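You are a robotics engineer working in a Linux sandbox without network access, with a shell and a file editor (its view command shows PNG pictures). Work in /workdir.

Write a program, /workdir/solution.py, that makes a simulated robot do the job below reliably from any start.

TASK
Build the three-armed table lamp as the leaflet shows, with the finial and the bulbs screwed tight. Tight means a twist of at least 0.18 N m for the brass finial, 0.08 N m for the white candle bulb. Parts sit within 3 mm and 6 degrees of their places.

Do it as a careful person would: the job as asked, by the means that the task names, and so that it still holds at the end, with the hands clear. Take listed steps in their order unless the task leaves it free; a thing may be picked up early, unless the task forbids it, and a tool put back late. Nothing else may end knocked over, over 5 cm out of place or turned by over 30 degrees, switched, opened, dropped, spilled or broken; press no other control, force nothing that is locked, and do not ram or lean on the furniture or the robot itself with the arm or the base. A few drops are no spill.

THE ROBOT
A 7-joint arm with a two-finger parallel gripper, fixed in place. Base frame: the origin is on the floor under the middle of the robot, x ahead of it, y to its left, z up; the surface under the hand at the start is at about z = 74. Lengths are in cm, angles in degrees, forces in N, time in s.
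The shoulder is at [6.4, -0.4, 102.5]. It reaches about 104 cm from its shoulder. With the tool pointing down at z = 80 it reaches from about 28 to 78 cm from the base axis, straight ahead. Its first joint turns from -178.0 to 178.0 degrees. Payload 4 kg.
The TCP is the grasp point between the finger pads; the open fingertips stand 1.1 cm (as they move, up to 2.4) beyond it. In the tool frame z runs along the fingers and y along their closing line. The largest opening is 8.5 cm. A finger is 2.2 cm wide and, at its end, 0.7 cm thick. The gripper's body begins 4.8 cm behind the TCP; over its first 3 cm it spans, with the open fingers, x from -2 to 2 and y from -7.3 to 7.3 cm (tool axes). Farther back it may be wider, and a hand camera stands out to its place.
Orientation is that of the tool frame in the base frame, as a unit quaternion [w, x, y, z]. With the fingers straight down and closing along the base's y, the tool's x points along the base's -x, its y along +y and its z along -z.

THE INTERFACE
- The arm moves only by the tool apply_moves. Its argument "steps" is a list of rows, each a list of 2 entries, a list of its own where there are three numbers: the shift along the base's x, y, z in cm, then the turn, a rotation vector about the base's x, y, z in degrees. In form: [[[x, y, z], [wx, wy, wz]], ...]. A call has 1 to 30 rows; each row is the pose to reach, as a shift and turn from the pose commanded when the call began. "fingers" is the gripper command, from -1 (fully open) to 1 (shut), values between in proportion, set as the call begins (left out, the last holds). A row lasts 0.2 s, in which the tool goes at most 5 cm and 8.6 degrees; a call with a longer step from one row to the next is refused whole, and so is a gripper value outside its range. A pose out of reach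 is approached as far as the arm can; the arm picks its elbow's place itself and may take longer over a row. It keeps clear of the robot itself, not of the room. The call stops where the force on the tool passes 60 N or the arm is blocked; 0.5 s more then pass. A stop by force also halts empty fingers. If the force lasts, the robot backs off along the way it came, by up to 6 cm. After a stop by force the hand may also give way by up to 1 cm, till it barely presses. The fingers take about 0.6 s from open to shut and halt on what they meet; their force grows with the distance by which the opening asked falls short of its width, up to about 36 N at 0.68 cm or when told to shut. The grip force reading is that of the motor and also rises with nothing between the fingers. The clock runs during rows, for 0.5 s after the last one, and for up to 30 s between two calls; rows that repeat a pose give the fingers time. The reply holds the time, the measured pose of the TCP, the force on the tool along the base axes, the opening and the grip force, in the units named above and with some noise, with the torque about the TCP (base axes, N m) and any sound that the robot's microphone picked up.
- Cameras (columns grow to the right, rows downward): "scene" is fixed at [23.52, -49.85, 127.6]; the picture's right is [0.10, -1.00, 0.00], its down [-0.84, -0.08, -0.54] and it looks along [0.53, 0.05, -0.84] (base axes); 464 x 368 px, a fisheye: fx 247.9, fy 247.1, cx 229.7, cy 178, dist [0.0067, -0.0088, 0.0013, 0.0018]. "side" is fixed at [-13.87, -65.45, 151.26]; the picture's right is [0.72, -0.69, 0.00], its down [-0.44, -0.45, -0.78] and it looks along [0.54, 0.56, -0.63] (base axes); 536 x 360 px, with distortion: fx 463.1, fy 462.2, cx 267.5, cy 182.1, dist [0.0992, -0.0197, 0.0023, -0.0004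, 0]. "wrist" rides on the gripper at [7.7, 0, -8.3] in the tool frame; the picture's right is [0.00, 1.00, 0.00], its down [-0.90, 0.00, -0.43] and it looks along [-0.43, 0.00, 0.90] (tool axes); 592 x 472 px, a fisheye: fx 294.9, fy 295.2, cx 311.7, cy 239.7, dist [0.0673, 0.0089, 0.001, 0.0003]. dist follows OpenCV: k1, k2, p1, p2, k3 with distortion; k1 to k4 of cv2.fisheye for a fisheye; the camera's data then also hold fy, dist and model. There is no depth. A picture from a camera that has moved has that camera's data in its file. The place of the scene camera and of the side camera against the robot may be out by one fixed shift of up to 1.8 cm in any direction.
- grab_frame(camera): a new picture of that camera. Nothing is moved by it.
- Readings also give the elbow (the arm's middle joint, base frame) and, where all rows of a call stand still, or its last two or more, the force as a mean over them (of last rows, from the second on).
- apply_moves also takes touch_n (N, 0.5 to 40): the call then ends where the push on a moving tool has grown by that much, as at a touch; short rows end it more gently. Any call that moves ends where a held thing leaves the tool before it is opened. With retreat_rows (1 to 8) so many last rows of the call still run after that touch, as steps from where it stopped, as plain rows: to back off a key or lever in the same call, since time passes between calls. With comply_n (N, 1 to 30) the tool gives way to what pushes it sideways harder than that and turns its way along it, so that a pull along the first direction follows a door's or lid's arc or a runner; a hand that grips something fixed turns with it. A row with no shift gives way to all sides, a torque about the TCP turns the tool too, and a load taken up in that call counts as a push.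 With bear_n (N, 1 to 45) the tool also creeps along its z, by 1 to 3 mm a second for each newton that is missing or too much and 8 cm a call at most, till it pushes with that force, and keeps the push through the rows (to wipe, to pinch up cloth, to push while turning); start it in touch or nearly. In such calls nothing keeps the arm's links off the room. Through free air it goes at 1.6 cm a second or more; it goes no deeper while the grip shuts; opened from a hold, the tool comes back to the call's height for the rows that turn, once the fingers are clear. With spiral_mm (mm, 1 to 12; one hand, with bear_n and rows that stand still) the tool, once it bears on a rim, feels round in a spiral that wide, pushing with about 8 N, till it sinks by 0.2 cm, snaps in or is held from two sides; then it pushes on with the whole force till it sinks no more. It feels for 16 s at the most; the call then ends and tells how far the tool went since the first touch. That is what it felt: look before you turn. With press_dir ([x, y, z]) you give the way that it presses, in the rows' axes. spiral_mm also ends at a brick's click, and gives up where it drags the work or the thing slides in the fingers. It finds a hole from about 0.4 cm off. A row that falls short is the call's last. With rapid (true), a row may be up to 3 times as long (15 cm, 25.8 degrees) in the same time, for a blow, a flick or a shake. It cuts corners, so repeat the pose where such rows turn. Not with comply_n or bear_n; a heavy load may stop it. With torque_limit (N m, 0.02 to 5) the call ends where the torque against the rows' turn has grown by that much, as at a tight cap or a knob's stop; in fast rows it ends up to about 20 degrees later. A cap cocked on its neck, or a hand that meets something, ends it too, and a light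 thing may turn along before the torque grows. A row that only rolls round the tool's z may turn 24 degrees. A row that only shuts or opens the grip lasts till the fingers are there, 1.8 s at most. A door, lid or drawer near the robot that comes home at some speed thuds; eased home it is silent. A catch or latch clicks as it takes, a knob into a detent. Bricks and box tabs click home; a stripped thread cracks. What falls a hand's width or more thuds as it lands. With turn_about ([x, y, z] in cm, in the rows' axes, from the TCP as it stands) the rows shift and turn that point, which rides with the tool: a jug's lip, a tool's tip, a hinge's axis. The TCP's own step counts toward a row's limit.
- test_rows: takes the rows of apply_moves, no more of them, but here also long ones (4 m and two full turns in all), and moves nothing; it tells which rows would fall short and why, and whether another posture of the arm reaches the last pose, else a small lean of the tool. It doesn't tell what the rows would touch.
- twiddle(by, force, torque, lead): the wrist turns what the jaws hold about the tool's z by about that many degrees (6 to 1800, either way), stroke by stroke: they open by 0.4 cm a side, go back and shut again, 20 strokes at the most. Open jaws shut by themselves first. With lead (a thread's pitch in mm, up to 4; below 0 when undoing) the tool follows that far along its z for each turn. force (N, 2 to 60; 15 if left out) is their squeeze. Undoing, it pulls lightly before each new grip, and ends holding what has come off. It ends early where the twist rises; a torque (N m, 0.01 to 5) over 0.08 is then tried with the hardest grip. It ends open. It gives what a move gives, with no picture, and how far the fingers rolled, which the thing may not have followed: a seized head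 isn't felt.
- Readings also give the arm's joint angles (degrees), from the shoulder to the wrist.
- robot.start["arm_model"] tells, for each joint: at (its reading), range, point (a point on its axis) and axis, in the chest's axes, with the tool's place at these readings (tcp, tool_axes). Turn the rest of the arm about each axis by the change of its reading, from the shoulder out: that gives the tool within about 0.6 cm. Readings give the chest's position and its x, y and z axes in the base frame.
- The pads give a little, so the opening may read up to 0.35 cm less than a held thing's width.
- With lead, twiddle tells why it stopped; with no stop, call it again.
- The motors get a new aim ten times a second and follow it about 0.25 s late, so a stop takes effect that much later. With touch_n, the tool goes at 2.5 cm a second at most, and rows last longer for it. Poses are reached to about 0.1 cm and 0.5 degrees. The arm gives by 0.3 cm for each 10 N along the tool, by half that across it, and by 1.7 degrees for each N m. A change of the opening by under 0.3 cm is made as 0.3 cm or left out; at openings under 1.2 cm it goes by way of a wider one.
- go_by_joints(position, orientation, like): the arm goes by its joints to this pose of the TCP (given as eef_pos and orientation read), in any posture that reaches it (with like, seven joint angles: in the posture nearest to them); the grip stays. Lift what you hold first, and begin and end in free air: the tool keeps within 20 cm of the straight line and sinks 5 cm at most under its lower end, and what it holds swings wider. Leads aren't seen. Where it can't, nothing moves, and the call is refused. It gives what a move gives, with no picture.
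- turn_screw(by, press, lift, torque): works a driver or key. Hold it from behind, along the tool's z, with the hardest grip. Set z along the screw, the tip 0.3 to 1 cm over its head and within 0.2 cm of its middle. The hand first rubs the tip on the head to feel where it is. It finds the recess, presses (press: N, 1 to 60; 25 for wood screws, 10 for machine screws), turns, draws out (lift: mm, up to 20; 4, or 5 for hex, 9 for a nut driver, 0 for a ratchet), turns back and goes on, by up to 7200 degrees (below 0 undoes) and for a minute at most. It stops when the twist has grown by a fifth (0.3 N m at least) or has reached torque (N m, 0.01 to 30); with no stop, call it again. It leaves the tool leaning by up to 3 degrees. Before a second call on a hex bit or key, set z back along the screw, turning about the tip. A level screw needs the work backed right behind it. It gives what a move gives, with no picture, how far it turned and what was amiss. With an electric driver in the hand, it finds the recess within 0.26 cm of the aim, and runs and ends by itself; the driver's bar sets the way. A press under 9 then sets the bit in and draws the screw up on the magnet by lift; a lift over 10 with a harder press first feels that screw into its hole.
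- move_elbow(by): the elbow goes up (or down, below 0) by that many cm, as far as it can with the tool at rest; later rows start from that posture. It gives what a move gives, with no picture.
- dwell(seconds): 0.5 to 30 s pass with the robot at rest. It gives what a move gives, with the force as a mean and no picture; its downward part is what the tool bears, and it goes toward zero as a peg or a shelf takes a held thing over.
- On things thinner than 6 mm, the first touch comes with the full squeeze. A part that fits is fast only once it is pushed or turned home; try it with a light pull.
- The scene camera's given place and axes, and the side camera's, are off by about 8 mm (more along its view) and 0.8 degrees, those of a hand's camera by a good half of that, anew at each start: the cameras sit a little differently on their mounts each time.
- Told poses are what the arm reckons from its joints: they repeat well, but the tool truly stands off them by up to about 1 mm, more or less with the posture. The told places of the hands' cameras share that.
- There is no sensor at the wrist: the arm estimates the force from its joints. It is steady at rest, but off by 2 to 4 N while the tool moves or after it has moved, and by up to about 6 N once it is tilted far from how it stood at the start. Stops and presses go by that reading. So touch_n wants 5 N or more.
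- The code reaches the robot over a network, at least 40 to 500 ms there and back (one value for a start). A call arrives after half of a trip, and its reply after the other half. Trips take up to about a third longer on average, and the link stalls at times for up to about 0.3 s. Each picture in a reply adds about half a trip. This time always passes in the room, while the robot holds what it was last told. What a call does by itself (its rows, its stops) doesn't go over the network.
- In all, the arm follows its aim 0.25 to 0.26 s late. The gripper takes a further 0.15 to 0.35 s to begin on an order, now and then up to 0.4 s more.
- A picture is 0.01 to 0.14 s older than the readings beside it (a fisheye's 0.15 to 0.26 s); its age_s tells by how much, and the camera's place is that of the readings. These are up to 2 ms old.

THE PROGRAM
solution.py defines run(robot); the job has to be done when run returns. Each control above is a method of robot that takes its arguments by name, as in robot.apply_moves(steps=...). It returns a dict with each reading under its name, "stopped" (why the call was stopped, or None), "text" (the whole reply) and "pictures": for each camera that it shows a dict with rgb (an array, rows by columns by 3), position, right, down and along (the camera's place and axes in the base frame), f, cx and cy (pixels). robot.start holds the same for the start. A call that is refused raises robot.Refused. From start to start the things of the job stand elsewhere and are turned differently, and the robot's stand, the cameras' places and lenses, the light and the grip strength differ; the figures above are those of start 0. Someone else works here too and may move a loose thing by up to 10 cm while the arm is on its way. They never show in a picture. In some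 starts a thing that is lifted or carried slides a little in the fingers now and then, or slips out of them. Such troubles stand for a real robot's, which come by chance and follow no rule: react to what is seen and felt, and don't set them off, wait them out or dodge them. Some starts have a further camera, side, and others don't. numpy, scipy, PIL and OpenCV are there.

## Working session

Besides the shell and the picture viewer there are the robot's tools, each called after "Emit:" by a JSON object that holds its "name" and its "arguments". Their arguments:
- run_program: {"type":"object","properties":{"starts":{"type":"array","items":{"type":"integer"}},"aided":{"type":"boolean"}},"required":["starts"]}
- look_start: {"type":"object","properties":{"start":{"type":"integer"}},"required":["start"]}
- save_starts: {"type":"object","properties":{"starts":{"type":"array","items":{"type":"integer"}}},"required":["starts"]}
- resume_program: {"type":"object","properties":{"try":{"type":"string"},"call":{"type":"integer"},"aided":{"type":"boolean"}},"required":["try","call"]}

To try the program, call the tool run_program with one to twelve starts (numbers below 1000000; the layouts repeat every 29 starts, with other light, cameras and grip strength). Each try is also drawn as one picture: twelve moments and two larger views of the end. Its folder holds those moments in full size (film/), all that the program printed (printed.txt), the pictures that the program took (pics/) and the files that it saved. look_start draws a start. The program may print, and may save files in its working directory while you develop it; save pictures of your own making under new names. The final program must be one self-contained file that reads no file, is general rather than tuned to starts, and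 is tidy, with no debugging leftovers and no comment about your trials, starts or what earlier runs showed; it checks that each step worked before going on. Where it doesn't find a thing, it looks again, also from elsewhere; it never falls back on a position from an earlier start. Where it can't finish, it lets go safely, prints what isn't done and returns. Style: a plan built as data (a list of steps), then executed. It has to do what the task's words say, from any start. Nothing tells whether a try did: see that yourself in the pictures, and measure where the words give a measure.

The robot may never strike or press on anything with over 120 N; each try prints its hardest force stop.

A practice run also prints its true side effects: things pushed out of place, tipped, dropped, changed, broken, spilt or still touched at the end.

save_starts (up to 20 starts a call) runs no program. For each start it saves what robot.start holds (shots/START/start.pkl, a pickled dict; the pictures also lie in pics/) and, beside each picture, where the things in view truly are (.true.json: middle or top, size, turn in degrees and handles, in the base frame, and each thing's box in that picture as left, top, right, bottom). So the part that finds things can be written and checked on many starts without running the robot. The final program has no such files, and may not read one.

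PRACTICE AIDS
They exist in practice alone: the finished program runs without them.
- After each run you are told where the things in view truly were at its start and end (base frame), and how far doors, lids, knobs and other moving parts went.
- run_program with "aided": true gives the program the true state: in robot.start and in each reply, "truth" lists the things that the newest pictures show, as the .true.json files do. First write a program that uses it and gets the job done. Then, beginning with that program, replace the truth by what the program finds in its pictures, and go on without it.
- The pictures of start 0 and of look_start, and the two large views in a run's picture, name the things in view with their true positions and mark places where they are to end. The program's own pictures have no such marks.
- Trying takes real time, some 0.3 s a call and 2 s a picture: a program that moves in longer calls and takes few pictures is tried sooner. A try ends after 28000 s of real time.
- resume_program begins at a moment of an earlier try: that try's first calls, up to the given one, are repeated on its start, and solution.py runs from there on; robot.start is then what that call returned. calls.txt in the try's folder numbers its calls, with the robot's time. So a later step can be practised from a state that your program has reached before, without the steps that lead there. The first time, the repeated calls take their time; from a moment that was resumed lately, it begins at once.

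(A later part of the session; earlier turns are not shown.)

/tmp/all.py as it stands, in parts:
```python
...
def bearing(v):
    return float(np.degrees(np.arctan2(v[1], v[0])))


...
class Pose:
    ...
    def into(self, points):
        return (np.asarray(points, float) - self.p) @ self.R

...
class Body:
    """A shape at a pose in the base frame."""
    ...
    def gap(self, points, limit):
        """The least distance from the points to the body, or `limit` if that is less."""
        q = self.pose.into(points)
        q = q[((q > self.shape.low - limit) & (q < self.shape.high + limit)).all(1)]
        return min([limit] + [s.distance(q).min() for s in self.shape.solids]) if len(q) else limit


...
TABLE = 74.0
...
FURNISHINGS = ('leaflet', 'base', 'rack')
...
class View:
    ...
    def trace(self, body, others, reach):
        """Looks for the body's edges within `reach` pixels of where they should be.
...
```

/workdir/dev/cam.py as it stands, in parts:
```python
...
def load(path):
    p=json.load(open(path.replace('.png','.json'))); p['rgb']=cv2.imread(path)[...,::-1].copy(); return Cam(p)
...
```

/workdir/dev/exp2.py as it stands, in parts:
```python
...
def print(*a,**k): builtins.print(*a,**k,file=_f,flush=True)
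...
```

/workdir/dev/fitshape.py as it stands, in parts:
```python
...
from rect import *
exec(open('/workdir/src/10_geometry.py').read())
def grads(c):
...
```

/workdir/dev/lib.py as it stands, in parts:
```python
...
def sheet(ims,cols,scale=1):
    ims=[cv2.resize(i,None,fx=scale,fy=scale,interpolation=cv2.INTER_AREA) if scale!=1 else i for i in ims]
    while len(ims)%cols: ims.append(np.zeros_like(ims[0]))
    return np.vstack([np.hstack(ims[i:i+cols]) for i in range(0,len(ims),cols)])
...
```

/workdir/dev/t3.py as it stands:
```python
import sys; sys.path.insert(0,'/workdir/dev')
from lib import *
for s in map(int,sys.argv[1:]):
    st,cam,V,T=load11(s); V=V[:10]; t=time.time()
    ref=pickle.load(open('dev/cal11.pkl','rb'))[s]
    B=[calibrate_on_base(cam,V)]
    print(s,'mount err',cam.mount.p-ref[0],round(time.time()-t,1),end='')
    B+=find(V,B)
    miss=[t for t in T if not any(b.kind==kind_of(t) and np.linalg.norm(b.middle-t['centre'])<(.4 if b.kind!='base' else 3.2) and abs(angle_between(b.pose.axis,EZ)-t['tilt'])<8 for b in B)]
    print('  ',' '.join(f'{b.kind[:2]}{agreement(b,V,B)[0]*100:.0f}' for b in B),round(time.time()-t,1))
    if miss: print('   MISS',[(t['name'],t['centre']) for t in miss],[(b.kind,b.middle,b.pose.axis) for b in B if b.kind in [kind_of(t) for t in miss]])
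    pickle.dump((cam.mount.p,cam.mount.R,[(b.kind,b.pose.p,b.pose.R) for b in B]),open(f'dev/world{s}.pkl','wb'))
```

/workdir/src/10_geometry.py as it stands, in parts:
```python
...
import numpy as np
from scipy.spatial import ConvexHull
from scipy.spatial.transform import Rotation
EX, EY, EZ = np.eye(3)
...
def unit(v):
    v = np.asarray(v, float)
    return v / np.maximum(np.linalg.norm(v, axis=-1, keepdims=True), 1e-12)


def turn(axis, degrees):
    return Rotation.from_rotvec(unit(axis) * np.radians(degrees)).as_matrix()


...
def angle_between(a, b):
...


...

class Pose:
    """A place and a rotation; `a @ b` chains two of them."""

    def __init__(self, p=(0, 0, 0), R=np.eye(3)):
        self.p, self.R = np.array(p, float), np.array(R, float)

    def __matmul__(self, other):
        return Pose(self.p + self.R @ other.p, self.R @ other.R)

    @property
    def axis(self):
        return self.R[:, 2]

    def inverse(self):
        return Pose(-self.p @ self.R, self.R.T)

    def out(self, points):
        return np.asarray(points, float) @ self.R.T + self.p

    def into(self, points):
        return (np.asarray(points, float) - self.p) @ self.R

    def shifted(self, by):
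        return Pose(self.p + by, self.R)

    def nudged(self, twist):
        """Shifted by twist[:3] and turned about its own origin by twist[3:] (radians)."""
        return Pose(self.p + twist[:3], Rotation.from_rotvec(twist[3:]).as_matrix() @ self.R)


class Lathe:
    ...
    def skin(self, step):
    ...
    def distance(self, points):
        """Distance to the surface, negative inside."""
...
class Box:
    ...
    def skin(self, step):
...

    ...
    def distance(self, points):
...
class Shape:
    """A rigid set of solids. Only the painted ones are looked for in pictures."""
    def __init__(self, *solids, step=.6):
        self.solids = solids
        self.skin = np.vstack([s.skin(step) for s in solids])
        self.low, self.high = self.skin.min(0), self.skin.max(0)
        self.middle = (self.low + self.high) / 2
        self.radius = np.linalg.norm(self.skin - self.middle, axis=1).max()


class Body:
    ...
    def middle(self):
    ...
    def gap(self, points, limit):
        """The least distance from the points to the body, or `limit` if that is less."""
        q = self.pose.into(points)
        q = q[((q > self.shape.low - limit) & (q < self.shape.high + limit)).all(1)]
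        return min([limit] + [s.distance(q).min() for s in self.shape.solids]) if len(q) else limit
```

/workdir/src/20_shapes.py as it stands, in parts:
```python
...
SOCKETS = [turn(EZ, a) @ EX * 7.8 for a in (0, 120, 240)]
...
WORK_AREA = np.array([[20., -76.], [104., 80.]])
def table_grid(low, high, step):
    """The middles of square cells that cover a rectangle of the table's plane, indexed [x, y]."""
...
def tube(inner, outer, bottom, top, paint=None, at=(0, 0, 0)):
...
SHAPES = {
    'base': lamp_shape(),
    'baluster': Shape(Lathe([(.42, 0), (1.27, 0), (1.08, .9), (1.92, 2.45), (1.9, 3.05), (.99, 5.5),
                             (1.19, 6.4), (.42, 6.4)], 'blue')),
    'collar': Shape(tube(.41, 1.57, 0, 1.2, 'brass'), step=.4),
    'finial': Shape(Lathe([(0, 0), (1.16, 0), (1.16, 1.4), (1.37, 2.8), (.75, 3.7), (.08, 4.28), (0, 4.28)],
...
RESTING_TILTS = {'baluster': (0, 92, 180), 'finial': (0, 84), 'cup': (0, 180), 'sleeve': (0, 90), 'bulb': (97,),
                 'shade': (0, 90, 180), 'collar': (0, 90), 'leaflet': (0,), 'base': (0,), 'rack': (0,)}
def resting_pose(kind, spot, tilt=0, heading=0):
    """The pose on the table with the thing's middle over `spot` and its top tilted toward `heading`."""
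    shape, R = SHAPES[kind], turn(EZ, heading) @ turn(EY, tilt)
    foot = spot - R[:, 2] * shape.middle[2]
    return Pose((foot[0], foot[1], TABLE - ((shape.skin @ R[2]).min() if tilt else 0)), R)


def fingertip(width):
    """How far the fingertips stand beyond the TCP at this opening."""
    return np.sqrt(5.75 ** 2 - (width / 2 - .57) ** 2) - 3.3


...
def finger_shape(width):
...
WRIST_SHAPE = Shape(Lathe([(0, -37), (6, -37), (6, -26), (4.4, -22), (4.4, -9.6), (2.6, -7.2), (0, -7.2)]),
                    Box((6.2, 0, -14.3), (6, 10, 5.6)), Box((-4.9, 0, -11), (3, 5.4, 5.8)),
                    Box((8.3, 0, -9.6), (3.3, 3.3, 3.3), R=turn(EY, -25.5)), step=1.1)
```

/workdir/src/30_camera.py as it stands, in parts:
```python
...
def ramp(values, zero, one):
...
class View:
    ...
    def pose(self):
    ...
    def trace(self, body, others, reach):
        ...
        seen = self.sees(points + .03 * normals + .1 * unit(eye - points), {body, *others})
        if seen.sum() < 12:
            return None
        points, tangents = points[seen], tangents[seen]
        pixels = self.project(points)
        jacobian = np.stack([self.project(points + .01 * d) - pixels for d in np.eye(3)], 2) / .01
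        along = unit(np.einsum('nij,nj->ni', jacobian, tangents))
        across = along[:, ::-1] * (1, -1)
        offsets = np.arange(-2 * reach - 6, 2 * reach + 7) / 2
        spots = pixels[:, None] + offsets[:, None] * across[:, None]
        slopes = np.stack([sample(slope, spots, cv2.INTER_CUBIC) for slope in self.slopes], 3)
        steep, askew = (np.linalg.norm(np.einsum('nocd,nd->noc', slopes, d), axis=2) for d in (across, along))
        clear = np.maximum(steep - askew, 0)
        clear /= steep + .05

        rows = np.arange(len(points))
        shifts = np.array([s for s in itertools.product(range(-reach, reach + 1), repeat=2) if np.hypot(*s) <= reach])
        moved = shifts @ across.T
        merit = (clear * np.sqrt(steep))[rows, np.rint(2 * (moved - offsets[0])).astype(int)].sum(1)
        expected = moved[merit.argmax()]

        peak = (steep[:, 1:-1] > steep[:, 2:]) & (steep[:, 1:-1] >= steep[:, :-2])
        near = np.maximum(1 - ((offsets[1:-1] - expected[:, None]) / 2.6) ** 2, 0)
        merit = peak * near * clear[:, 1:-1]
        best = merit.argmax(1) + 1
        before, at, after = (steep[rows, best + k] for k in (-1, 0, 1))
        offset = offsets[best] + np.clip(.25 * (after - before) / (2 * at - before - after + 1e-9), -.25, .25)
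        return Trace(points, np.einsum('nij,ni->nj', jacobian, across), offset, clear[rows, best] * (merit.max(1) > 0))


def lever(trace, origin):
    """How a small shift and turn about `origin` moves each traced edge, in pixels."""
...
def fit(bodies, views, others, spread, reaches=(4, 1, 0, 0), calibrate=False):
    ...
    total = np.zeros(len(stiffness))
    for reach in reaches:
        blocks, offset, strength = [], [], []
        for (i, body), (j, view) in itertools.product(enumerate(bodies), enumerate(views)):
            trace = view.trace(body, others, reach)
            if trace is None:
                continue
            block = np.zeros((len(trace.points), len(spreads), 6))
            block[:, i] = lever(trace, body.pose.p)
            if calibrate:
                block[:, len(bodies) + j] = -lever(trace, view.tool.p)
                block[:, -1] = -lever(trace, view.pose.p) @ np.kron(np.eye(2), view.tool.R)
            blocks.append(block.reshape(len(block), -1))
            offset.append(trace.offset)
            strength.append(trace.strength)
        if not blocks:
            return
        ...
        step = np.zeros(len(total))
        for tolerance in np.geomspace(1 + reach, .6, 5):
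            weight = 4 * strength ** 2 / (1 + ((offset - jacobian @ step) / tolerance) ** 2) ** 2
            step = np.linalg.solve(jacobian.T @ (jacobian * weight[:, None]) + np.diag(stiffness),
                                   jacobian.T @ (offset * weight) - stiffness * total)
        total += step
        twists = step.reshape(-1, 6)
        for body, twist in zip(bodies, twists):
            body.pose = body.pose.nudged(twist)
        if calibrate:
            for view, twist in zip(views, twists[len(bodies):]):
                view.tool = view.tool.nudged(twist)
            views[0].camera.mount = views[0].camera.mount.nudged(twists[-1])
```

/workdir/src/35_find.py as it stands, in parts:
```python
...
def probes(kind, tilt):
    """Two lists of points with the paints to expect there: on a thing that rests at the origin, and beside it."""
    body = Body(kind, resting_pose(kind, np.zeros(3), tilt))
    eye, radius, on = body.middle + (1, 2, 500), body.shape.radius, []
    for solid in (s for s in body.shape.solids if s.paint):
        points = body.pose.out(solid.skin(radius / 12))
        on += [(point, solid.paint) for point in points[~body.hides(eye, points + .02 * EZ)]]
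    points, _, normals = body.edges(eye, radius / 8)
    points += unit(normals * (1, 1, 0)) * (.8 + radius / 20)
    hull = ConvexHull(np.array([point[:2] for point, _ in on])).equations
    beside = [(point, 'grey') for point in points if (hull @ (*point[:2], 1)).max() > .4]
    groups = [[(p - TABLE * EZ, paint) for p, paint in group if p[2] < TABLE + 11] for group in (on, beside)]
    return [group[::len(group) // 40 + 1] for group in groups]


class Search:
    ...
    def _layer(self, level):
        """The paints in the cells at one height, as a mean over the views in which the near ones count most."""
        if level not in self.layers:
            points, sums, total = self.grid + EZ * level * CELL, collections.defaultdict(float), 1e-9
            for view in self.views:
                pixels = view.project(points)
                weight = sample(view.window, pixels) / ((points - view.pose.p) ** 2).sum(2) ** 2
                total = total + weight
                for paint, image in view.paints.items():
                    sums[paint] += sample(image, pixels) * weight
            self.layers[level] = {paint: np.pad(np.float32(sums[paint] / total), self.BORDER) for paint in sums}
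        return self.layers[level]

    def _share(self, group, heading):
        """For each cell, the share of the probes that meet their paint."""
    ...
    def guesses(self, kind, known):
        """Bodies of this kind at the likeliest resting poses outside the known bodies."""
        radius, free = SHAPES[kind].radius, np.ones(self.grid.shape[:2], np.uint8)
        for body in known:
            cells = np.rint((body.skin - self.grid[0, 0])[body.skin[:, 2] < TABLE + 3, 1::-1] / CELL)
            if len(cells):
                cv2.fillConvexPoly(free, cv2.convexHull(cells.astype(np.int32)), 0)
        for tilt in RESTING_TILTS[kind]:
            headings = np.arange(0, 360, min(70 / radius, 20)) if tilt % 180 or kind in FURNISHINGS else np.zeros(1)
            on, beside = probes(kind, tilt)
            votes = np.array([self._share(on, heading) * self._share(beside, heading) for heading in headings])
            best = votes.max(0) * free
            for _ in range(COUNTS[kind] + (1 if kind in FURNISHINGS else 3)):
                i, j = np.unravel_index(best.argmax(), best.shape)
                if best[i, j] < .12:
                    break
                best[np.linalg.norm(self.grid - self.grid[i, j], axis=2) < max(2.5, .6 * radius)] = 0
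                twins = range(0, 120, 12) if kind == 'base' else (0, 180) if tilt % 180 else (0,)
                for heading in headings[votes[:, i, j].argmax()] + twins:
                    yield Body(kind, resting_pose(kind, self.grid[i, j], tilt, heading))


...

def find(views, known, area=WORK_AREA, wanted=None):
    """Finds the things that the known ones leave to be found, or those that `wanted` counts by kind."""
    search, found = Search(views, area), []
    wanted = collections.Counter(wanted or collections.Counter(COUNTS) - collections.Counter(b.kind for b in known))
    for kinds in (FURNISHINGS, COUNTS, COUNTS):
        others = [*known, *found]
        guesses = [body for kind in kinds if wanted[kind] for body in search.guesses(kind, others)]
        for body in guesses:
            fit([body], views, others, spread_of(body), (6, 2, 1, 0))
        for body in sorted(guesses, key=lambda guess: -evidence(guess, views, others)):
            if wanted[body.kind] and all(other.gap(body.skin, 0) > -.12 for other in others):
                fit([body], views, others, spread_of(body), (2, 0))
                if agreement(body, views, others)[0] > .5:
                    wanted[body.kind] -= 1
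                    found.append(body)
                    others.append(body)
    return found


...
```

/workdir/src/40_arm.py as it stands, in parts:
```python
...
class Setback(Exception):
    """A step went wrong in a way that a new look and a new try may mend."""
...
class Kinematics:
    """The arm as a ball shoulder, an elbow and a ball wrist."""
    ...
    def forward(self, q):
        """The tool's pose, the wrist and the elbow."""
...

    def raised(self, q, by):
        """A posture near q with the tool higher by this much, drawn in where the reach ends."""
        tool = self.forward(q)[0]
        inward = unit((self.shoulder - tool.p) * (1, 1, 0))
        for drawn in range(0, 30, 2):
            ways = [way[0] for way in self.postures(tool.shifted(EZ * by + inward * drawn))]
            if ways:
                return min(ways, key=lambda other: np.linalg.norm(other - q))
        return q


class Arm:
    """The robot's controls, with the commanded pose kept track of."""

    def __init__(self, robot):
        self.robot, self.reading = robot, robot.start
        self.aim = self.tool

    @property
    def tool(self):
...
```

View /workdir/v/s.png

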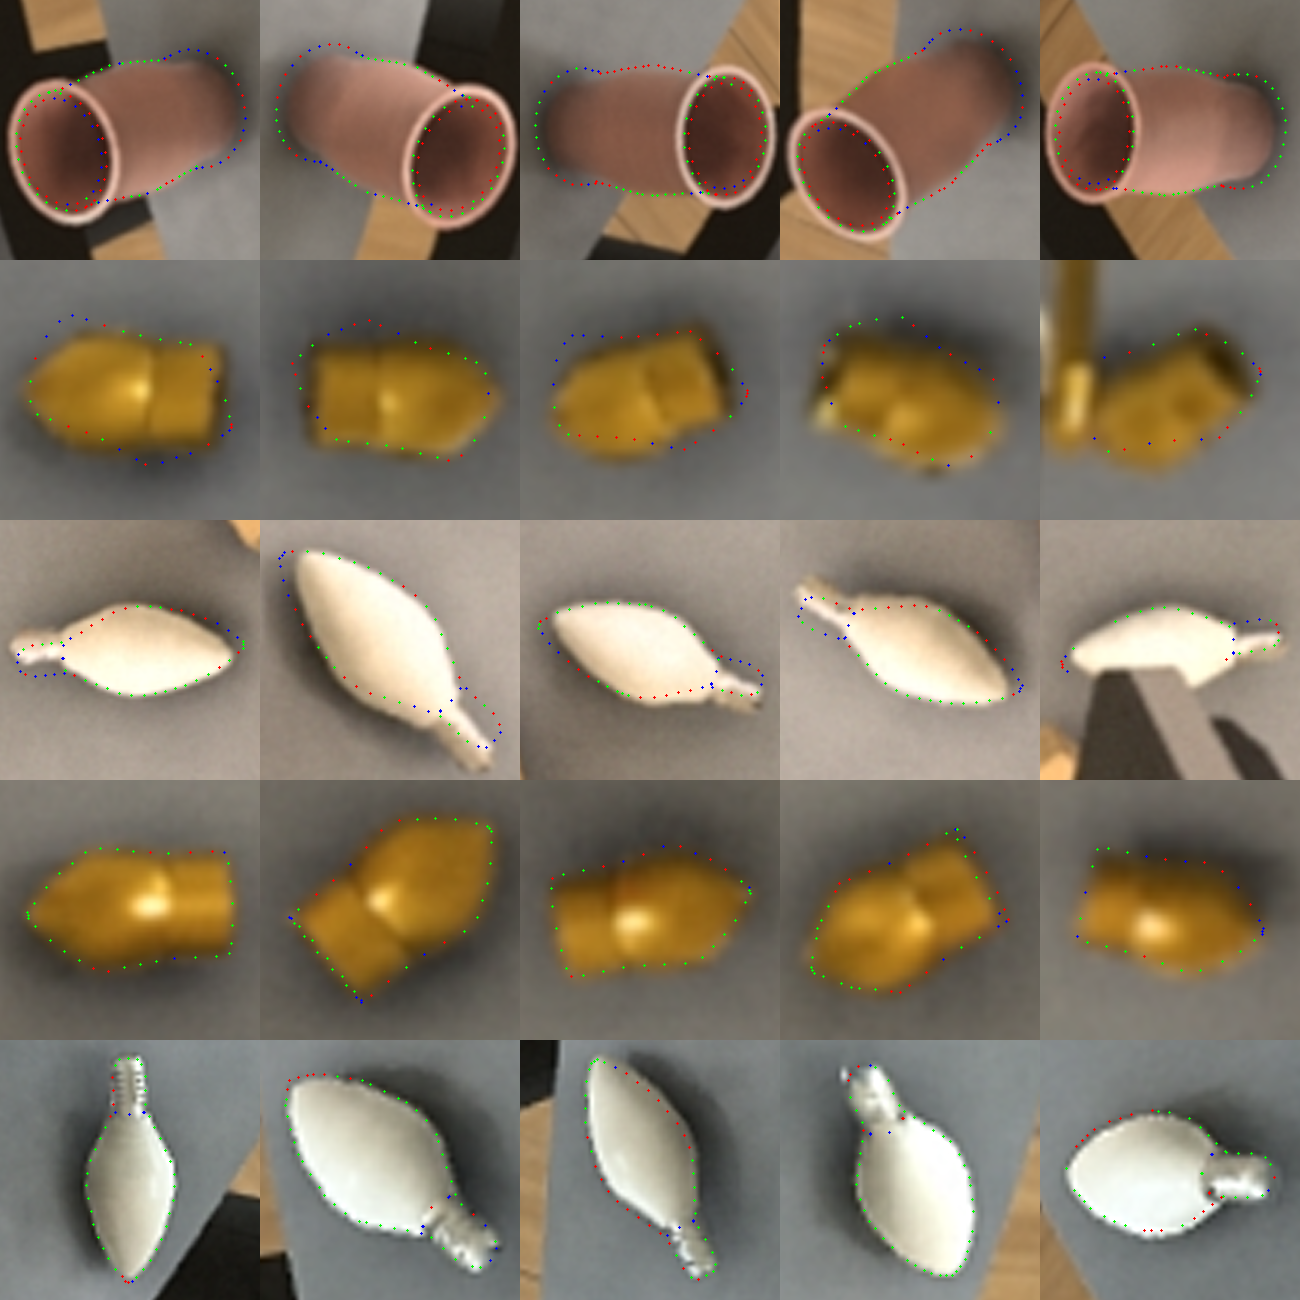

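```bash
cd /workdir && python3 - <<'E'
s=open('src/30_camera.py').read()
s=s.replace("offsets = np.arange(-2 * reach - 6, 2 * reach + 7) / 2","offsets = np.arange(-3 * reach - 6, 3 * reach + 7) / 2")
s=s.replace('''        merit = (clear * np.sqrt(steep))[rows, np.rint(2 * (moved - offsets[0])).astype(int)].sum(1)
        expected = moved[merit.argmax()]
''','''        merit = clear * steep ** .35
        expected = moved[merit[rows, np.rint(2 * (moved - offsets[0])).astype(int)].sum(1).argmax()]
''')
s=s.replace('''/ 2.6) ** 2, 0)
        merit = peak * near * clear[:, 1:-1]''','''/ (2.6 + reach / 2)) ** 2, 0)
        merit = peak * near * merit[:, 1:-1]''')
s=s.replace("block[:, i] = lever(trace, body.pose.p)","block[:, i] = lever(trace, body.middle)")
s=s.replace("body.pose = body.pose.nudged(twist)","body.pose = body.pose.nudged(twist, body.middle)")
open('src/30_camera.py','w').write(s)
s=open('src/10_geometry.py').read()
s=s.replace('''    def nudged(self, twist):
        """Shifted by twist[:3] and turned about its own origin by twist[3:] (radians)."""
        return Pose(self.p + twist[:3], Rotation.from_rotvec(twist[3:]).as_matrix() @ self.R)''','''    def nudged(self, twist, about=None):
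        """Shifted by twist[:3] and turned by twist[3:] (radians) about a point, or else its own origin."""
        about, R = self.p if about is None else about, Rotation.from_rotvec(twist[3:]).as_matrix()
        return Pose(about + twist[:3] + R @ (self.p - about), R @ self.R)''')
open('src/10_geometry.py','w').write(s)
s=open('src/35_find.py').read()
s=s.replace('''    """Two lists of points with the paints to expect there: on a thing that rests at the origin, and beside it."""''','''    """Lists of (point, paint) for a thing that rests at the origin: on it, beside it, and not beside it."""''')
s=s.replace('''    beside = [(point, 'grey') for point in points if (hull @ (*point[:2], 1)).max() > .4]
    groups = [[(p - TABLE * EZ, paint) for p, paint in group if p[2] < TABLE + 11] for group in (on, beside)]''','''    beside = [point for point in points if (hull @ (*point[:2], 1)).max() > .4]
    groups = on, [(point, 'grey') for point in beside], [(point, on[0][1]) for point in beside]
    groups = [[(point - TABLE * EZ, paint) for point, paint in group if point[2] < TABLE + 11] for group in groups]''')
s=s.replace("np.pad(np.float32(sums[paint] / total), self.BORDER) for paint in sums}","np.pad(np.float32(value / total), self.BORDER, 'edge')\n                                  for paint, value in sums.items()}")
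s=s.replace('''            on, beside = probes(kind, tilt)
            votes = np.array([self._share(on, heading) * self._share(beside, heading) for heading in headings])''','''            on, grey, spilt = np.array([[self._share(group, h) for h in headings] for group in probes(kind, tilt)])
            votes = on * (1 + grey - spilt) / 2 * ramp(spilt, 1, .7)''')
s=s.replace("min(70 / radius, 20)","min(70 / radius, 12)").replace("(6, 2, 1, 0))","(6, 4, 2, 1, 0))")
open('src/35_find.py','w').write(s)
E
(python3 dev/t3.py 0 1 2 3 4 5 > /tmp/a.txt 2>&1 & python3 dev/t3.py 6 7 8 9 10 11 >/tmp/b.txt 2>&1; wait); cat /tmp/a.txt /tmp/b.txt
```

```text
0 mount err [ 0.07  0.01 -0.01] 6.0   ba86 ra92 le86 sh69 sh81 cu82 cu74 sh79 cu84 bu84 co90 sl70 ba74 sl76 sl74 fi80 bu65 bu63 20.9
1 mount err [ 0.06 -0.05 -0.03] 5.2   ba78 le84 ra90 sh67 sh76 sh76 cu74 cu72 ba71 cu76 bu77 sl81 bu73 bu72 sl73 co79 fi61 sl70 22.4
2 mount err [ 0.05 -0.01 -0.  ] 5.0   ba85 le96 ra92 cu74 sh85 sh81 sh84 cu71 cu82 sl68 bu69 bu69 ba78 sl77 sl78 co87 bu64 fi57 23.0
3 mount err [-0.03  0.07 -0.09] 5.2   ba78 le83 ra82 sh75 sh82 cu76 cu78 sh76 cu77 bu68 ba65 bu69 co76 sl77 sl72 bu62 fi64 sl74 24.3
4 mount err [ 0.01 -0.05 -0.03] 5.3   ba82 ra91 le86 sh87 sh86 cu83 sh87 cu77 cu77 sl83 co88 ba76 bu76 sl81 bu78 sl76 fi67 bu71 20.7
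   MISS [('brass shade cup', [72.4, 9.5, 74.7])] [('cup', array([61.97,  8.25, 74.68]), array([-0., -0.,  1.])), ('cup', array([55.06, 25.42, 74.64]), array([-0., -0.,  1.])), ('cup', array([55.06, 25.42, 74.64]), array([-0., -0.,  1.]))]
5 mount err [ 0.05  0.04 -0.12] 6.2   ba79 ra90 le79 cu77 sh71 cu77 sh72 bu71 co85 cu73 bu76 bu76 sh71 ba69 sl68 fi74 sl66 sl57 23.8
6 mount err [-0.01 -0.01 -0.03] 5.4   ba85 ra96 le95 sh84 sh79 cu77 sh85 cu83 cu77 sl82 ba84 co91 fi78 sl76 bu75 bu72 bu69 sl80 22.0
7 mount err [-0.02 -0.04 -0.07] 5.3   ba86 ra87 le86 sh77 sh84 sh78 cu86 cu85 cu78 bu76 ba78 sl81 sl78 bu77 bu77 co88 fi57 sl78 21.3
8 mount err [-0.    0.01 -0.05] 4.7   ba86 ra89 le96 sh85 sh89 sh86 cu84 cu78 cu79 bu80 bu75 sl84 ba77 bu77 sl85 co89 fi77 sl82 22.8
9 mount err [-0.01 -0.06 -0.02] 5.3   ba85 ra89 le89 sh84 sh87 cu80 cu82 sh82 sl84 cu72 bu77 ba79 bu77 sl83 sl84 co92 bu72 fi66 21.2
   MISS [('white candle bulb', [84.1, -29.7, 75.6])] [('bulb', array([ 62.8 , -35.77,  75.55]), array([-0.31, -0.95, -0.08])), ('bulb', array([ 62.8 , -35.77,  75.55]), array([-0.32, -0.95, -0.08])), ('bulb', array([ 55.72, -37.3 ,  75.55]), array([ 0.16, -0.98, -0.08]))]
10 mount err [-0.02 -0.04 -0.04] 5.3   ba84 ra89 le98 sh84 sh80 cu80 sh82 cu78 cu77 bu81 bu74 co89 ba73 sl81 sl75 bu66 fi72 sl68 23.4
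11 mount err [ 0.01  0.02 -0.04] 6.7   ba84 le95 ra86 sh84 sh83 cu81 sl84 bu82 bu82 ba76 cu77 sh80 bu71 sl78 sl65 fi72 cu78 co88 24.1
   MISS [('white candle bulb', [40.5, 28.0, 75.6])] [('bulb', array([74.29, -1.8 , 75.75]), array([ 0.87, -0.47, -0.17])), ('bulb', array([74.29, -1.8 , 75.75]), array([ 0.87, -0.47, -0.17])), ('bulb', array([45.18, -9.72, 75.63]), array([ 0.77, -0.62, -0.13]))]
```

```bash
cd /workdir && python3 - <<'E'
s=open('src/35_find.py').read()
s=s.replace("all(other.gap(body.skin, 0) > -.12 for other in others):","not any(overlap(body, other) for other in others):")
s=s.replace('''def find(''','''def overlap(a, b):
    return b.gap(a.skin, 0) < -.12 or np.linalg.norm(a.middle - b.middle) < 1


def find(''')
open('src/35_find.py','w').write(s)
E
(python3 dev/t3.py 4 9 > /tmp/a.txt 2>&1 & python3 dev/t3.py 11 >/tmp/b.txt 2>&1; wait); cat /tmp/a.txt /tmp/b.txt
cat >> dev/lib.py <<'E'
def plan_im(B,extra=(),k=3):
    im=np.full((int(115*k),int(140*k),3),245,np.uint8); f=lambda P:np.rint(np.c_[(75-P[:,1])*k,(115-P[:,0])*k]).astype(np.int32)
    C=dict(leaflet=(200,200,200),base=(120,160,160),rack=(120,180,220),baluster=(255,0,0),collar=(0,160,200),finial=(0,80,200),cup=(0,200,255),sleeve=(0,160,0),bulb=(60,60,60),shade=(160,120,255))
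    for r in (30,72): cv2.circle(im,tuple(int(x) for x in f(np.array([[6,0.]]))[0]),int(r*k),(200,200,255))
    for b in B:
        for p in f(b.skin): cv2.circle(im,tuple(int(x) for x in p),1 if b.kind in FURNISHINGS else 0,C[b.kind],-1)
    for P in extra:
        for p in f(P): cv2.circle(im,tuple(int(x) for x in p),0,(0,0,255),-1)
    return im
E
python3 - <<'E'
import sys; sys.path.insert(0,'/workdir/dev')
from lib import *
ims=[]
for s in range(12):
    B=[Body(k,Pose(p,R)) for k,p,R in pickle.load(open(f'/workdir/dev/world{s}.pkl','rb'))[2]]; D={b.kind:b for b in B}
    L=D['leaflet'].pose
    print(s,L.p[:2],round(bearing(L.R[:,0]),1),L.into(D['base'].pose.p)[:2],L.into(D['rack'].pose.p)[:2],round(bearing(L.R.T@D['rack'].pose.R[:,0])%180,1),L.into(np.array([b.middle for b in B[3:]])).min(0)[:2],L.into(np.array([b.middle for b in B[3:]])).max(0)[:2])
    ims.append(plan_im(B))
cv2.imwrite('v/s.png',sheet(ims,4,.9))
E
```

```text
4 mount err [ 0.01 -0.05 -0.03] 7.6   ba82 ra91 le86 sh87 sh86 cu83 sh87 cu77 cu78 sl83 co88 ba76 bu76 sl81 bu78 sl76 fi67 bu71 24.0
9 mount err [-0.01 -0.06 -0.02] 5.6   ba85 ra89 le89 sh84 sh87 cu80 cu82 sh82 sl84 cu72 bu77 ba79 sl83 sl84 co92 bu72 bu69 fi66 21.3
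11 mount err [ 0.01  0.02 -0.04] 8.0   ba84 le95 ra86 sh84 sh83 cu81 sl84 bu82 ba76 cu77 sh80 bu71 sl78 sl65 bu74 fi72 cu78 co88 27.1
0 [73.53 -1.08] -4.5 [-20.07  -5.52] [-16.83 -34.33] 4.5 [-41.91 -53.  ] [-2.65 30.15]
1 [72.67  1.79] 0.9 [-17.43  -6.12] [-19.21 -35.55] 179.2 [-40.18 -50.27] [-6.51 39.97]
2 [70.61  7.32] -6.0 [-15.73 -12.  ] [-12.86 -37.86] 5.9 [-41.84 -57.91] [ 5.39 26.9 ]
3 [67.87 16.35] -0.9 [-12.37 -10.7 ] [-13.36 -35.62] 1.1 [-35.1  -57.28] [ 4.25 30.82]
4 [89.22 -3.91] -0.3 [-33.77  -5.97] [-15.02 -30.12] 0.3 [-36.85 -48.2 ] [-0.58 40.76]
5 [77.95 10.87] -14.9 [-33.5  -15.45] [ -9.23 -38.64] 14.8 [-44.02 -48.05] [-9.61 34.23]
6 [77.45  1.63] -3.3 [-16.1   -3.61] [-16.6  -31.57] 3.2 [-38.04 -49.4 ] [-6.38 25.58]
7 [81.45 10.85] 4.4 [-13.16  -5.6 ] [-20.   -33.39] 175.7 [-41.52 -48.95] [-0.33 32.31]
8 [82.15 15.32] 2.7 [-17.28  -5.34] [-19.74 -33.5 ] 177.3 [-38.8 -48.9] [-8.03 30.7 ]
9 [85.7  -2.01] 8.4 [-27.5   1.1] [-20.39 -24.27] 171.7 [-40.52 -30.55] [ 0.11 49.88]
10 [80.17 -8.62] 7.3 [-15.58   4.94] [-19.89 -28.13] 172.6 [-38.3  -42.81] [ 1.74 44.15]
11 [72.22 27.57] 6.0 [-16.77   4.56] [-20.91 -24.54] 174.0 [-40.32 -34.25] [ 0.46 41.84]
```

View /workdir/v/s.png

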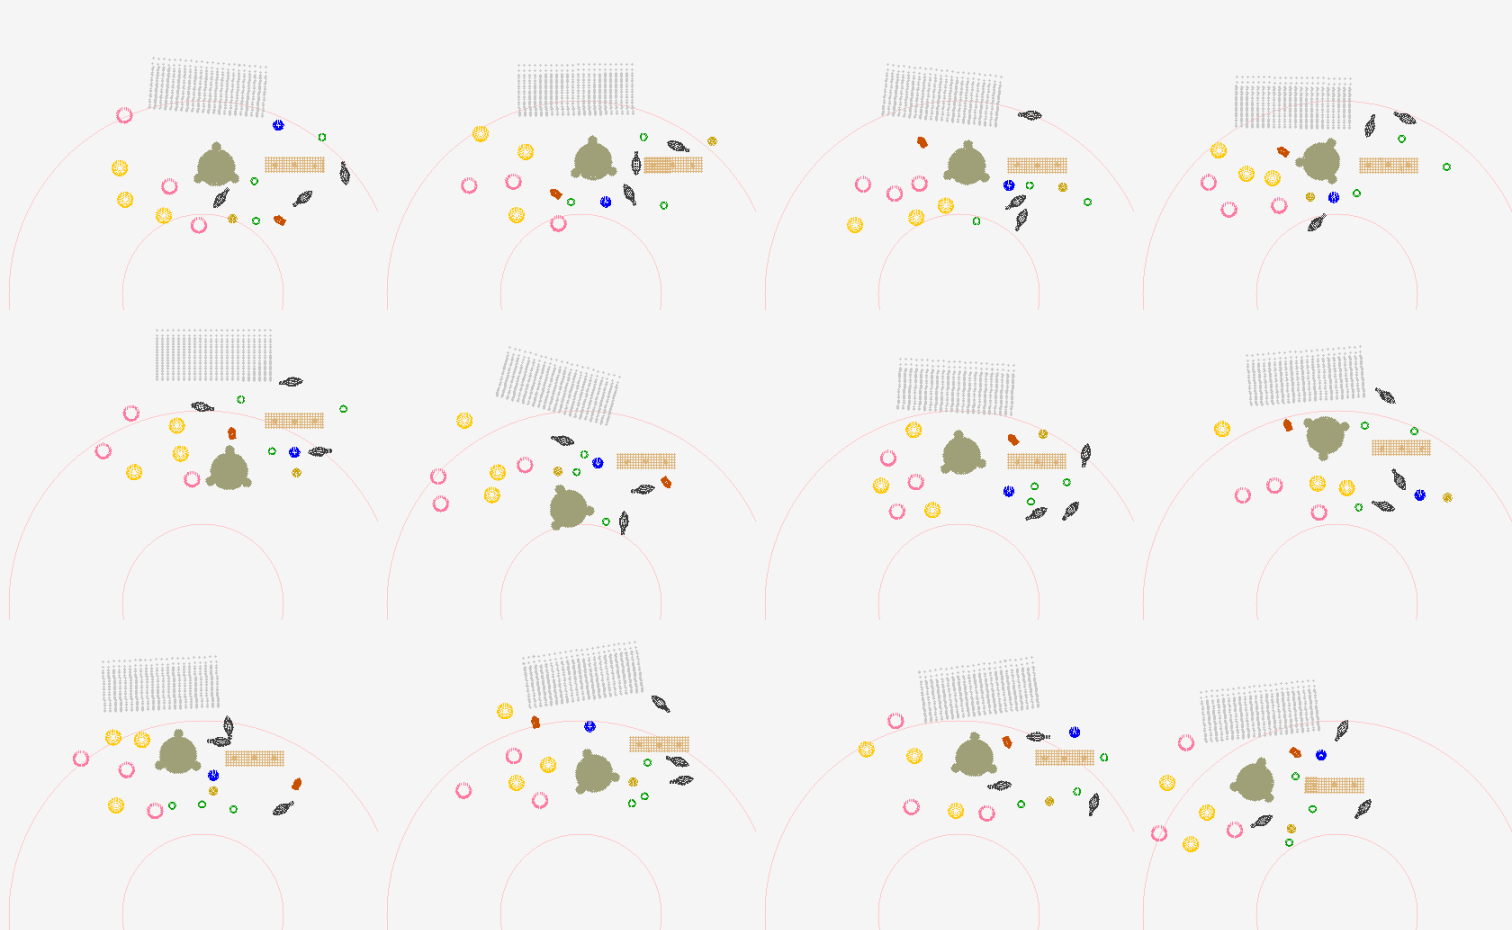

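```bash
cd /workdir && python3 - <<'E'
s=open('src/10_geometry.py').read()
s=s.replace('''        self.skin = np.vstack([s.skin(step) for s in solids])
''','''        skins = [solid.skin(step) for solid in solids]
        self.bounds = [(skin.min(0) - .1, skin.max(0) + .1) for skin in skins]
        self.skin = np.vstack(skins)
''')
a=s.index('        q = self.pose.into(points)\n        q = q[((q > self.shape.low')
s=s[:a]+'''        points = within(self.pose.into(points), self.shape.low - limit, self.shape.high + limit)
        for solid, (low, high) in zip(self.shape.solids, self.shape.bounds):
            margin = max(limit, 0)
            limit = solid.distance(within(points, low - margin, high + margin)).min(initial=limit)
        return limit

'''
s=s.replace('''class Pose:''','''def within(points, low, high):
    return points[((points > low) & (points < high)).all(1)]


class Pose:''')
open('src/10_geometry.py','w').write(s)
s=open('src/20_shapes.py').read()
a=s.index('    """The pose on the table with'); b=s.index('def fingertip')
s=s[:a]+'''    """The pose in which a thing rests on `spot` with its top tilted toward `heading`."""
    shape, R = SHAPES[kind], turn(EZ, heading) @ turn(EY, tilt)
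    sunk = (shape.skin @ R[2]).min() if tilt else 0
    return Pose(spot - R[:, 2] * (1, 1, 0) * shape.middle[2] - EZ * sunk, R)


'''+s[b:]
open('src/20_shapes.py','w').write(s)
s=open('src/35_find.py').read()
s=s.replace("resting_pose(kind, np.zeros(3), tilt)","resting_pose(kind, TABLE * EZ, tilt)")
open('src/35_find.py','w').write(s)
s=open('src/40_arm.py').read()
a=s.index('    def raised('); b=s.index('class Arm:')
s=s[:a].rstrip()+'\n\n\n'+s[b:]
open('src/40_arm.py','w').write(s)
E
cat > src/50_planner.py <<'E'

# ---------------------------------------------------------------- planning moves

# The pads meet a part `height` above its foot, where it is `width` wide, `bite` behind the fingertips.
Grip = collections.namedtuple('Grip', 'height bite width')
GRIPS = {'baluster': [Grip(2.75, 1.3, 3.7)], 'collar': [Grip(.6, 1, 3.2)], 'finial': [Grip(2.6, 1.3, 2.8)],
         'cup': [Grip(1, 1, 5.8)], 'sleeve': [Grip(2.8, 1.1, 2.7)], 'bulb': [Grip(4.7, 1.4, 3.4)],
         'shade': [Grip(9.7, 1.7, 5.8), Grip(4.5, 1.3, 5.8)]}
PLAY = 1.3
HOVER = 8
CRUISE = TABLE + 11.5

# Where a part is to rest, at which tilt, and from how far above it has to come down.
Target = collections.namedtuple('Target', 'spot tilt rise')
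# A pose of the tool that is reached straight from above, with the joint angles up there.
Descent = collections.namedtuple('Descent', 'cost tool width rise joints')


def hand_points(width):
    return np.vstack([finger_shape(round(min(width, 8.5), 1)).skin, WRIST_SHAPE.skin])


def grasps(body, skews):
    """Rows of (cost, tool pose, width) for taking a resting part, the plainest first."""
    axis = body.pose.axis
    if abs(axis[2]) > .7:
        lines = [(0, turn(axis, spin) @ unit(np.cross(axis, EX))) for spin in range(0, 360, 15)]
    else:
        level = unit(np.cross(EZ, axis))
        lines = [(abs(roll) / 6 + abs(skew) / 6, turn(EZ, skew) @ turn(axis, roll) @ level * side)
                 for side, roll, skew in itertools.product((1, -1), (0, -12, 12), skews)]
    rows = []
    for grip, (cost, y), lean in itertools.product(GRIPS[body.kind], lines, range(-70, 71, 10)):
        z = turn(y, lean) @ unit(y * y[2] - EZ)
        tool = Pose(body.pose.out(EZ * grip.height) - z * (fingertip(grip.width) - grip.bite),
                    np.stack([np.cross(y, z), y, z], 1))
        lowest = min(tool.out(finger_shape(grip.width + play).skin)[:, 2].min() for play in (0, PLAY))
        lift = max(0, TABLE + .25 - lowest)
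        if lift < (1.2 if abs(axis[2]) > .7 else .8):
            rows.append((cost + abs(lean) / 40 + (lean / 60) ** 4, tool.shifted(EZ * lift), grip.width))
    return sorted(rows, key=lambda row: row[0])


def upright(grasp):
    """A rotation of the tool that stands the held part upright."""
    return Rotation.align_vectors([EZ, EY], [grasp.axis, EY], [1e6, 1])[0].as_matrix()


class Planner:
    """Finds poses and routes for the hand that keep clear of the known things."""
    ROBOT = Body('robot', Pose(), Shape(tube(0, 19, 0, 112), step=20))

    def __init__(self, start, things):
        self.kinematics, self.things = Kinematics(start), things
        self.failed = []

    def gap(self, points, limit, skip=None):
        low, high = points.min(0) - limit, points.max(0) + limit
        for body in (*self.things, self.ROBOT):
            if body is not skip and np.linalg.norm(np.clip(body.middle, low, high) - body.middle) < body.shape.radius:
                limit = body.gap(points, limit)
        return limit

    def forearm_is_clear(self, joints):
        _, wrist, elbow = self.kinematics.forward(joints)
        return min(wrist[2], elbow[2]) > TABLE + 7.5 and self.gap(np.linspace(wrist, elbow, 9)[:7], 7) >= 7

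    def descent(self, tool, width, rise, part=None):
        """Checks the way straight down to a pose, with the fingers open around a part of this width."""
        hand = tool.out(hand_points(width + PLAY))
        if hand[:, 2].min() < TABLE + .1 or tool.out(WRIST_SHAPE.skin)[:, 2].min() < TABLE + 1:
            return None
        postures = self.kinematics.postures(tool.shifted(EZ * rise), tool)
        way = next((way for way in postures if self.forearm_is_clear(way[1])), None)
        if way is None or part and part.gap(hand, .3) < .3:
            return None
        gap = self.gap(hand, 2, part)
        if gap < .3 or any(self.gap(hand[::2] + EZ * up, .3, part) < .3 for up in np.arange(rise, 0, -2)):
            return None
        tried = sum(np.linalg.norm(tool.p - old.p) < 3 and np.trace(tool.R.T @ old.R) > 2.8 for old in self.failed)
        return Descent(max(map(self.kinematics.strain, way)) + .7 * (2 - gap) ** 2 + 3 * tried,
                       tool, width, rise, way[0])

    def placing(self, kind, grasp, width, target, joints=None):
        """The best descent that sets a part down on the target; `grasp` is its pose in the tool frame."""
        stood, found = upright(grasp), []
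        for tilt, heading in itertools.product({target.tilt, -target.tilt}, range(0, 360, 15)):
            goal = resting_pose(kind, target.spot, tilt, heading)
            R = goal.R @ stood
            descent = self.descent(Pose(goal.p - R @ grasp.p, R), width, target.rise)
            if descent:
                awkward = 2 * goal.axis @ unit((goal.p - self.kinematics.shoulder) * (1, 1, 0))
                detour = 0 if joints is None else np.linalg.norm(descent.joints - joints) / 200
                found.append(descent._replace(cost=descent.cost + awkward + detour))
        return min(found, key=lambda descent: descent.cost, default=None)

    def picking(self, part, target, skews=(0,)):
        """The best descent for taking the part so that it can be set down on the target."""
        best, placings = None, {}
        for cost, tool, width in grasps(part, skews):
            if best and cost > best.cost:
                break
            grasp = tool.inverse() @ part.pose
            key = (*np.round(grasp.axis, 1), round(grasp.p @ grasp.axis / 3))
            if placings.get(key, True) is None:
                continue
            descent = self.descent(tool, width, HOVER, part)
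            if descent and (not best or cost + descent.cost < best.cost):
                if key not in placings:
                    placings[key] = self.placing(part.kind, grasp, width, target._replace(rise=target.rise + 1.5))
                if placings[key]:
                    descent = descent._replace(cost=cost + descent.cost + max(0, placings[key].cost))
                    best = min(best or descent, descent, key=lambda d: d.cost)
        return best

    def free_spots(self, part, area):
        """A few roomy spots in easy reach; `area` is the hull of places known to be on the table."""
        spots = table_grid(*WORK_AREA, 2).reshape(-1, 3)
        spots = spots[(spots[:, :2] @ area.equations[:, :2].T + area.equations[:, 2]).max(1) < -4]
        taken = np.vstack([body.skin[:, :2] for body in self.things if body is not part])
        room = KDTree(taken).query(spots[:, :2])[0] - part.shape.radius
        merit = np.minimum(room, 8) - .2 * abs(np.linalg.norm((spots - self.kinematics.shoulder)[:, :2], axis=1) - 52)
        chosen = []
        for i in np.argsort(-merit):
            if len(chosen) < 3 and room[i] > .5 and all(np.linalg.norm(spots[i] - spot) > 10 for spot in chosen):
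                chosen.append(spots[i])
        return chosen

    def route(self, start, goal, load):
        """Postures that lead from start to goal over the things; `load` are the points that ride on the tool."""
        def poses(a, b):
            return [(q, self.kinematics.forward(q)[0].out(load)) for q in np.linspace(a, b, 2 + int(abs(b - a).max() / 3))]

        def clear(a, b, margin, floor):
            return all(points[:, 2].min() >= floor and self.gap(points, margin) >= margin and self.forearm_is_clear(q)
                       for q, points in poses(a, b))

        def lifted(q, height):
            """The posture with the shoulder turned up until the load is this high."""
            q = q.copy()
            while self.kinematics.forward(q)[0].out(load)[:, 2].min() < height and q[1] > -60:
                q[1] -= .5
            return q

        legs = 1 + int((abs(goal - start) / (45, 40, 45, 40, 50, 40, 170)).max())
        for height in (CRUISE + extra for extra in (1, 4, 7, 10, 14, 18, 24, 32)):
            path = [lifted(q, height) for q in np.linspace(start, goal, legs + 1)]
            if (all(clear(a, b, 2.5, CRUISE - 1) for a, b in zip(path, path[1:]))
                    and clear(start, path[0], 0, TABLE) and clear(path[-1], goal, .2, TABLE)):
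                path = [start, *path, goal]
                return [b for a, b in zip(path, path[1:]) if abs(b - a).max() > .1] or [goal]
        raise Setback('there is no free route')

E
sed -i 's/import ConvexHull/import ConvexHull, KDTree/' src/10_geometry.py
cat > dev/t4.py <<'E'
import sys; sys.path.insert(0,'/workdir/dev')
from lib import *
SE=dict(baluster=(5.5,14.4),collar=(11.9,14.4),finial=(13.85,14.4),cup=(6,10.7),sleeve=(6.5,10.7),bulb=(9.5,10.7),shade=(6.5,17.5))
for s in map(int,sys.argv[1:]):
    st=pickle.load(open(f'/workdir/shots/{s}/start.pkl','rb'))
    B=[Body(k,Pose(p,R)) for k,p,R in pickle.load(open(f'/workdir/dev/world{s}.pkl','rb'))[2]]; lamp=B[0]
    P=Planner(st,B); t0=time.time(); out=[]; area=ConvexHull(np.array([b.middle[:2] for b in B])); q=np.array(st['joint angles'])
    for k,pegs in [(k,[np.zeros(3)]) for k in ('baluster','collar','finial')]+[(k,SOCKETS) for k in ('cup','sleeve','bulb','shade')]:
        for peg in pegs:
            T=Target(lamp.pose.out(peg+EZ*SE[k][0]),0,max(SE[k][1]-SE[k][0]+3,7))
            opts=[(P.picking(b,T),b) for b in B if b.kind==k]; ok=[o for o in opts if o[0]]
            if ok:
                d,b=min(ok,key=lambda o:o[0].cost); r1=P.route(q,d.joints,hand_points(d.width+PLAY)[::3]); B.remove(b); g=d.tool.inverse()@b.pose
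                e=P.placing(k,g,d.width,T,d.joints); r2=P.route(d.joints,e.joints,np.vstack([hand_points(d.width),g.out(b.shape.skin)])[::3]); q=e.joints
                out.append(f'{k[:2]}{d.cost:.1f}/{angle_between(d.tool.axis,-EZ):.0f}/{angle_between(e.tool.axis,-EZ)*np.sign(e.tool.R[2,0]):.0f}/{len(r1)}{len(r2)}')
            else:
                b=opts[0][1]; r=None
                for tilt,spot in itertools.product(RESTING_TILTS[k],P.free_spots(b,area)):
                    r=P.picking(b,Target(spot,tilt,HOVER),(0,-15,15,-30,30))
                    if r: break
                out.append(f'{k.upper()} '+(f'staged {tilt} {r.cost:.1f}/{angle_between(r.tool.axis,-EZ):.0f} skew {90-angle_between(r.tool.R[:,1],b.pose.axis):.0f}' if r else 'FAIL')); B.remove(b)
            so=[copy.copy(x) for x in b.shape.solids]
            for x in so: x.at=peg+EZ*(SE[k][0]-.8*(k in('bulb','finial')))
            lamp.shape=Shape(*lamp.shape.solids,*so)
    print(s,' '.join(out),round(time.time()-t0),flush=True)
E
(timeout 570 python3 dev/t4.py 0 1 2 3 4 5 > /tmp/a.txt 2>&1 & timeout 570 python3 dev/t4.py 6 7 8 9 10 11 >/tmp/b.txt 2>&1; wait); cat /tmp/a.txt /tmp/b.txt
```

```text
0 ba0.5/0/0/33 co0.7/10/-10/23 fi0.7/0/-82/24 cu0.0/0/-0/44 cu0.2/0/0/42 cu0.3/0/0/42 sl0.9/0/0/22 sl1.1/0/0/22 sl1.4/10/10/24 bu0.5/0/-97/44 bu1.1/0/96/44 bu4.4/0/96/46 sh0.0/0/0/63 sh0.3/10/10/22 sh0.4/10/-10/23 30
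1 ba0.5/0/-0/32 co0.7/10/10/33 fi0.7/0/84/25 cu0.0/0/0/62 cu0.0/0/-0/23 cu0.3/0/-0/43 sl0.9/0/0/24 sl0.9/0/-0/32 sl0.9/0/0/24 bu1.0/0/-97/24 bu1.4/10/-89/44 BULB FAIL sh0.0/0/0/52 sh0.0/0/-0/12 sh0.4/0/0/24 32
2 ba0.5/0/0/22 co0.5/0/0/22 fi0.9/0/84/25 cu0.0/0/0/53 cu0.3/0/0/23 cu0.3/10/-10/43 sl0.9/0/0/23 sl0.9/0/-0/42 sl1.5/10/-10/24 bu1.5/0/97/36 bu0.8/0/97/66 bu3.1/12/-97/64 sh0.0/0/-0/42 sh0.0/0/0/13 sh0.0/0/0/23 26
3 ba0.6/0/0/32 co0.5/0/-0/22 fi1.0/10/73/23 cu0.1/0/-0/32 cu0.0/0/-0/34 cu0.3/10/-10/33 sl0.9/0/0/24 sl0.9/0/-0/33 sl0.9/0/0/23 bu0.7/20/-75/24 bu0.7/0/-93/45 bu2.7/0/97/46 sh0.0/0/0/62 sh0.0/0/0/14 sh0.0/0/-0/23 32
4 ba0.5/0/0/32 co0.5/0/0/22 fi1.2/10/73/33 cu0.0/0/-0/34 cu0.2/0/-0/42 cu0.4/10/-10/22 sl0.9/0/-0/32 sl2.3/20/20/33 sl3.8/40/40/34 bu0.6/10/-86/44 bu2.9/12/-99/44 BULB FAIL sh0.1/0/0/33 sh0.2/0/-0/23 sh0.5/20/20/13 19
5 ba0.5/0/-0/32 co0.9/10/-10/22 fi0.4/0/-82/23 cu0.2/0/0/33 cu0.1/0/0/44 cu1.3/20/20/53 sl1.0/0/0/24 sl0.9/0/-0/32 sl1.2/0/0/23 bu0.4/0/-96/24 bu1.0/0/95/56 bu1.1/10/87/65 sh0.0/0/0/72 sh0.0/0/0/23 sh0.3/10/10/23 28
6 ba0.5/0/-0/32 co0.7/10/10/22 fi0.7/0/84/25 cu0.1/0/-0/63 cu0.2/0/-0/33 cu0.1/0/0/42 sl0.9/0/-0/32 sl0.9/0/0/22 sl1.0/0/0/33 bu0.6/0/94/36 bu1.4/20/76/72 bu2.8/12/98/37 sh0.0/0/-0/62 sh0.3/10/10/12 sh0.0/0/-0/12 27
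7 ba0.5/0/-0/33 co0.5/0/0/33 fi2.2/0/82/26 cu0.3/0/0/54 cu0.1/0/0/42 cu0.8/20/20/34 sl1.1/0/-0/35 sl1.1/0/-0/23 sl1.3/0/-0/42 bu0.8/0/-95/34 bu0.5/0/-97/44 bu3.4/16/-85/54 sh0.4/10/10/43 sh0.0/0/-0/33 sh0.3/10/10/13 25
8 ba0.5/0/-0/22 co0.5/0/-0/33 fi0.5/0/83/25 cu0.0/0/-0/63 cu0.2/0/0/33 cu0.3/10/10/23 sl0.9/0/0/22 sl1.0/0/-0/23 sl1.6/10/-10/43 bu0.5/0/-96/44 bu2.1/10/-86/44 bu1.4/0/98/47 sh0.0/0/-0/73 sh0.3/10/10/24 sh0.4/10/10/12 30
9 ba0.6/0/-0/33 co0.6/0/-0/22 fi0.8/10/91/25 cu0.1/0/-0/63 cu0.2/0/-0/32 cu0.9/20/20/25 sl0.9/0/0/32 sl0.9/0/0/23 sl0.9/0/0/23 bu0.7/0/95/37 bu2.8/10/-85/74 BULB staged 97 5.0/50 skew -15 sh0.0/0/-0/33 sh0.0/0/0/12 sh0.0/0/0/22 27
10 ba0.9/20/20/33 co0.5/0/-0/22 fi0.6/0/-83/23 cu0.0/0/-0/42 cu0.1/0/0/22 cu0.4/0/-0/42 sl0.9/0/-0/24 sl0.9/0/0/32 sl2.4/20/20/22 bu0.9/10/-85/24 bu0.6/0/97/47 bu2.3/40/54/74 sh0.0/0/-0/43 sh0.0/0/-0/14 sh0.5/20/20/12 21
11 ba0.5/0/0/32 co0.5/0/0/33 fi0.3/0/-82/24 cu0.0/0/-0/43 cu0.2/0/-0/32 cu0.7/20/20/24 sl0.9/0/0/23 sl0.9/0/0/23 sl1.1/0/0/42 bu0.8/0/97/26 bu1.4/0/100/77 bu1.1/0/97/66 sh0.3/10/10/64 sh0.3/10/10/12 sh1.3/30/30/13 25
```

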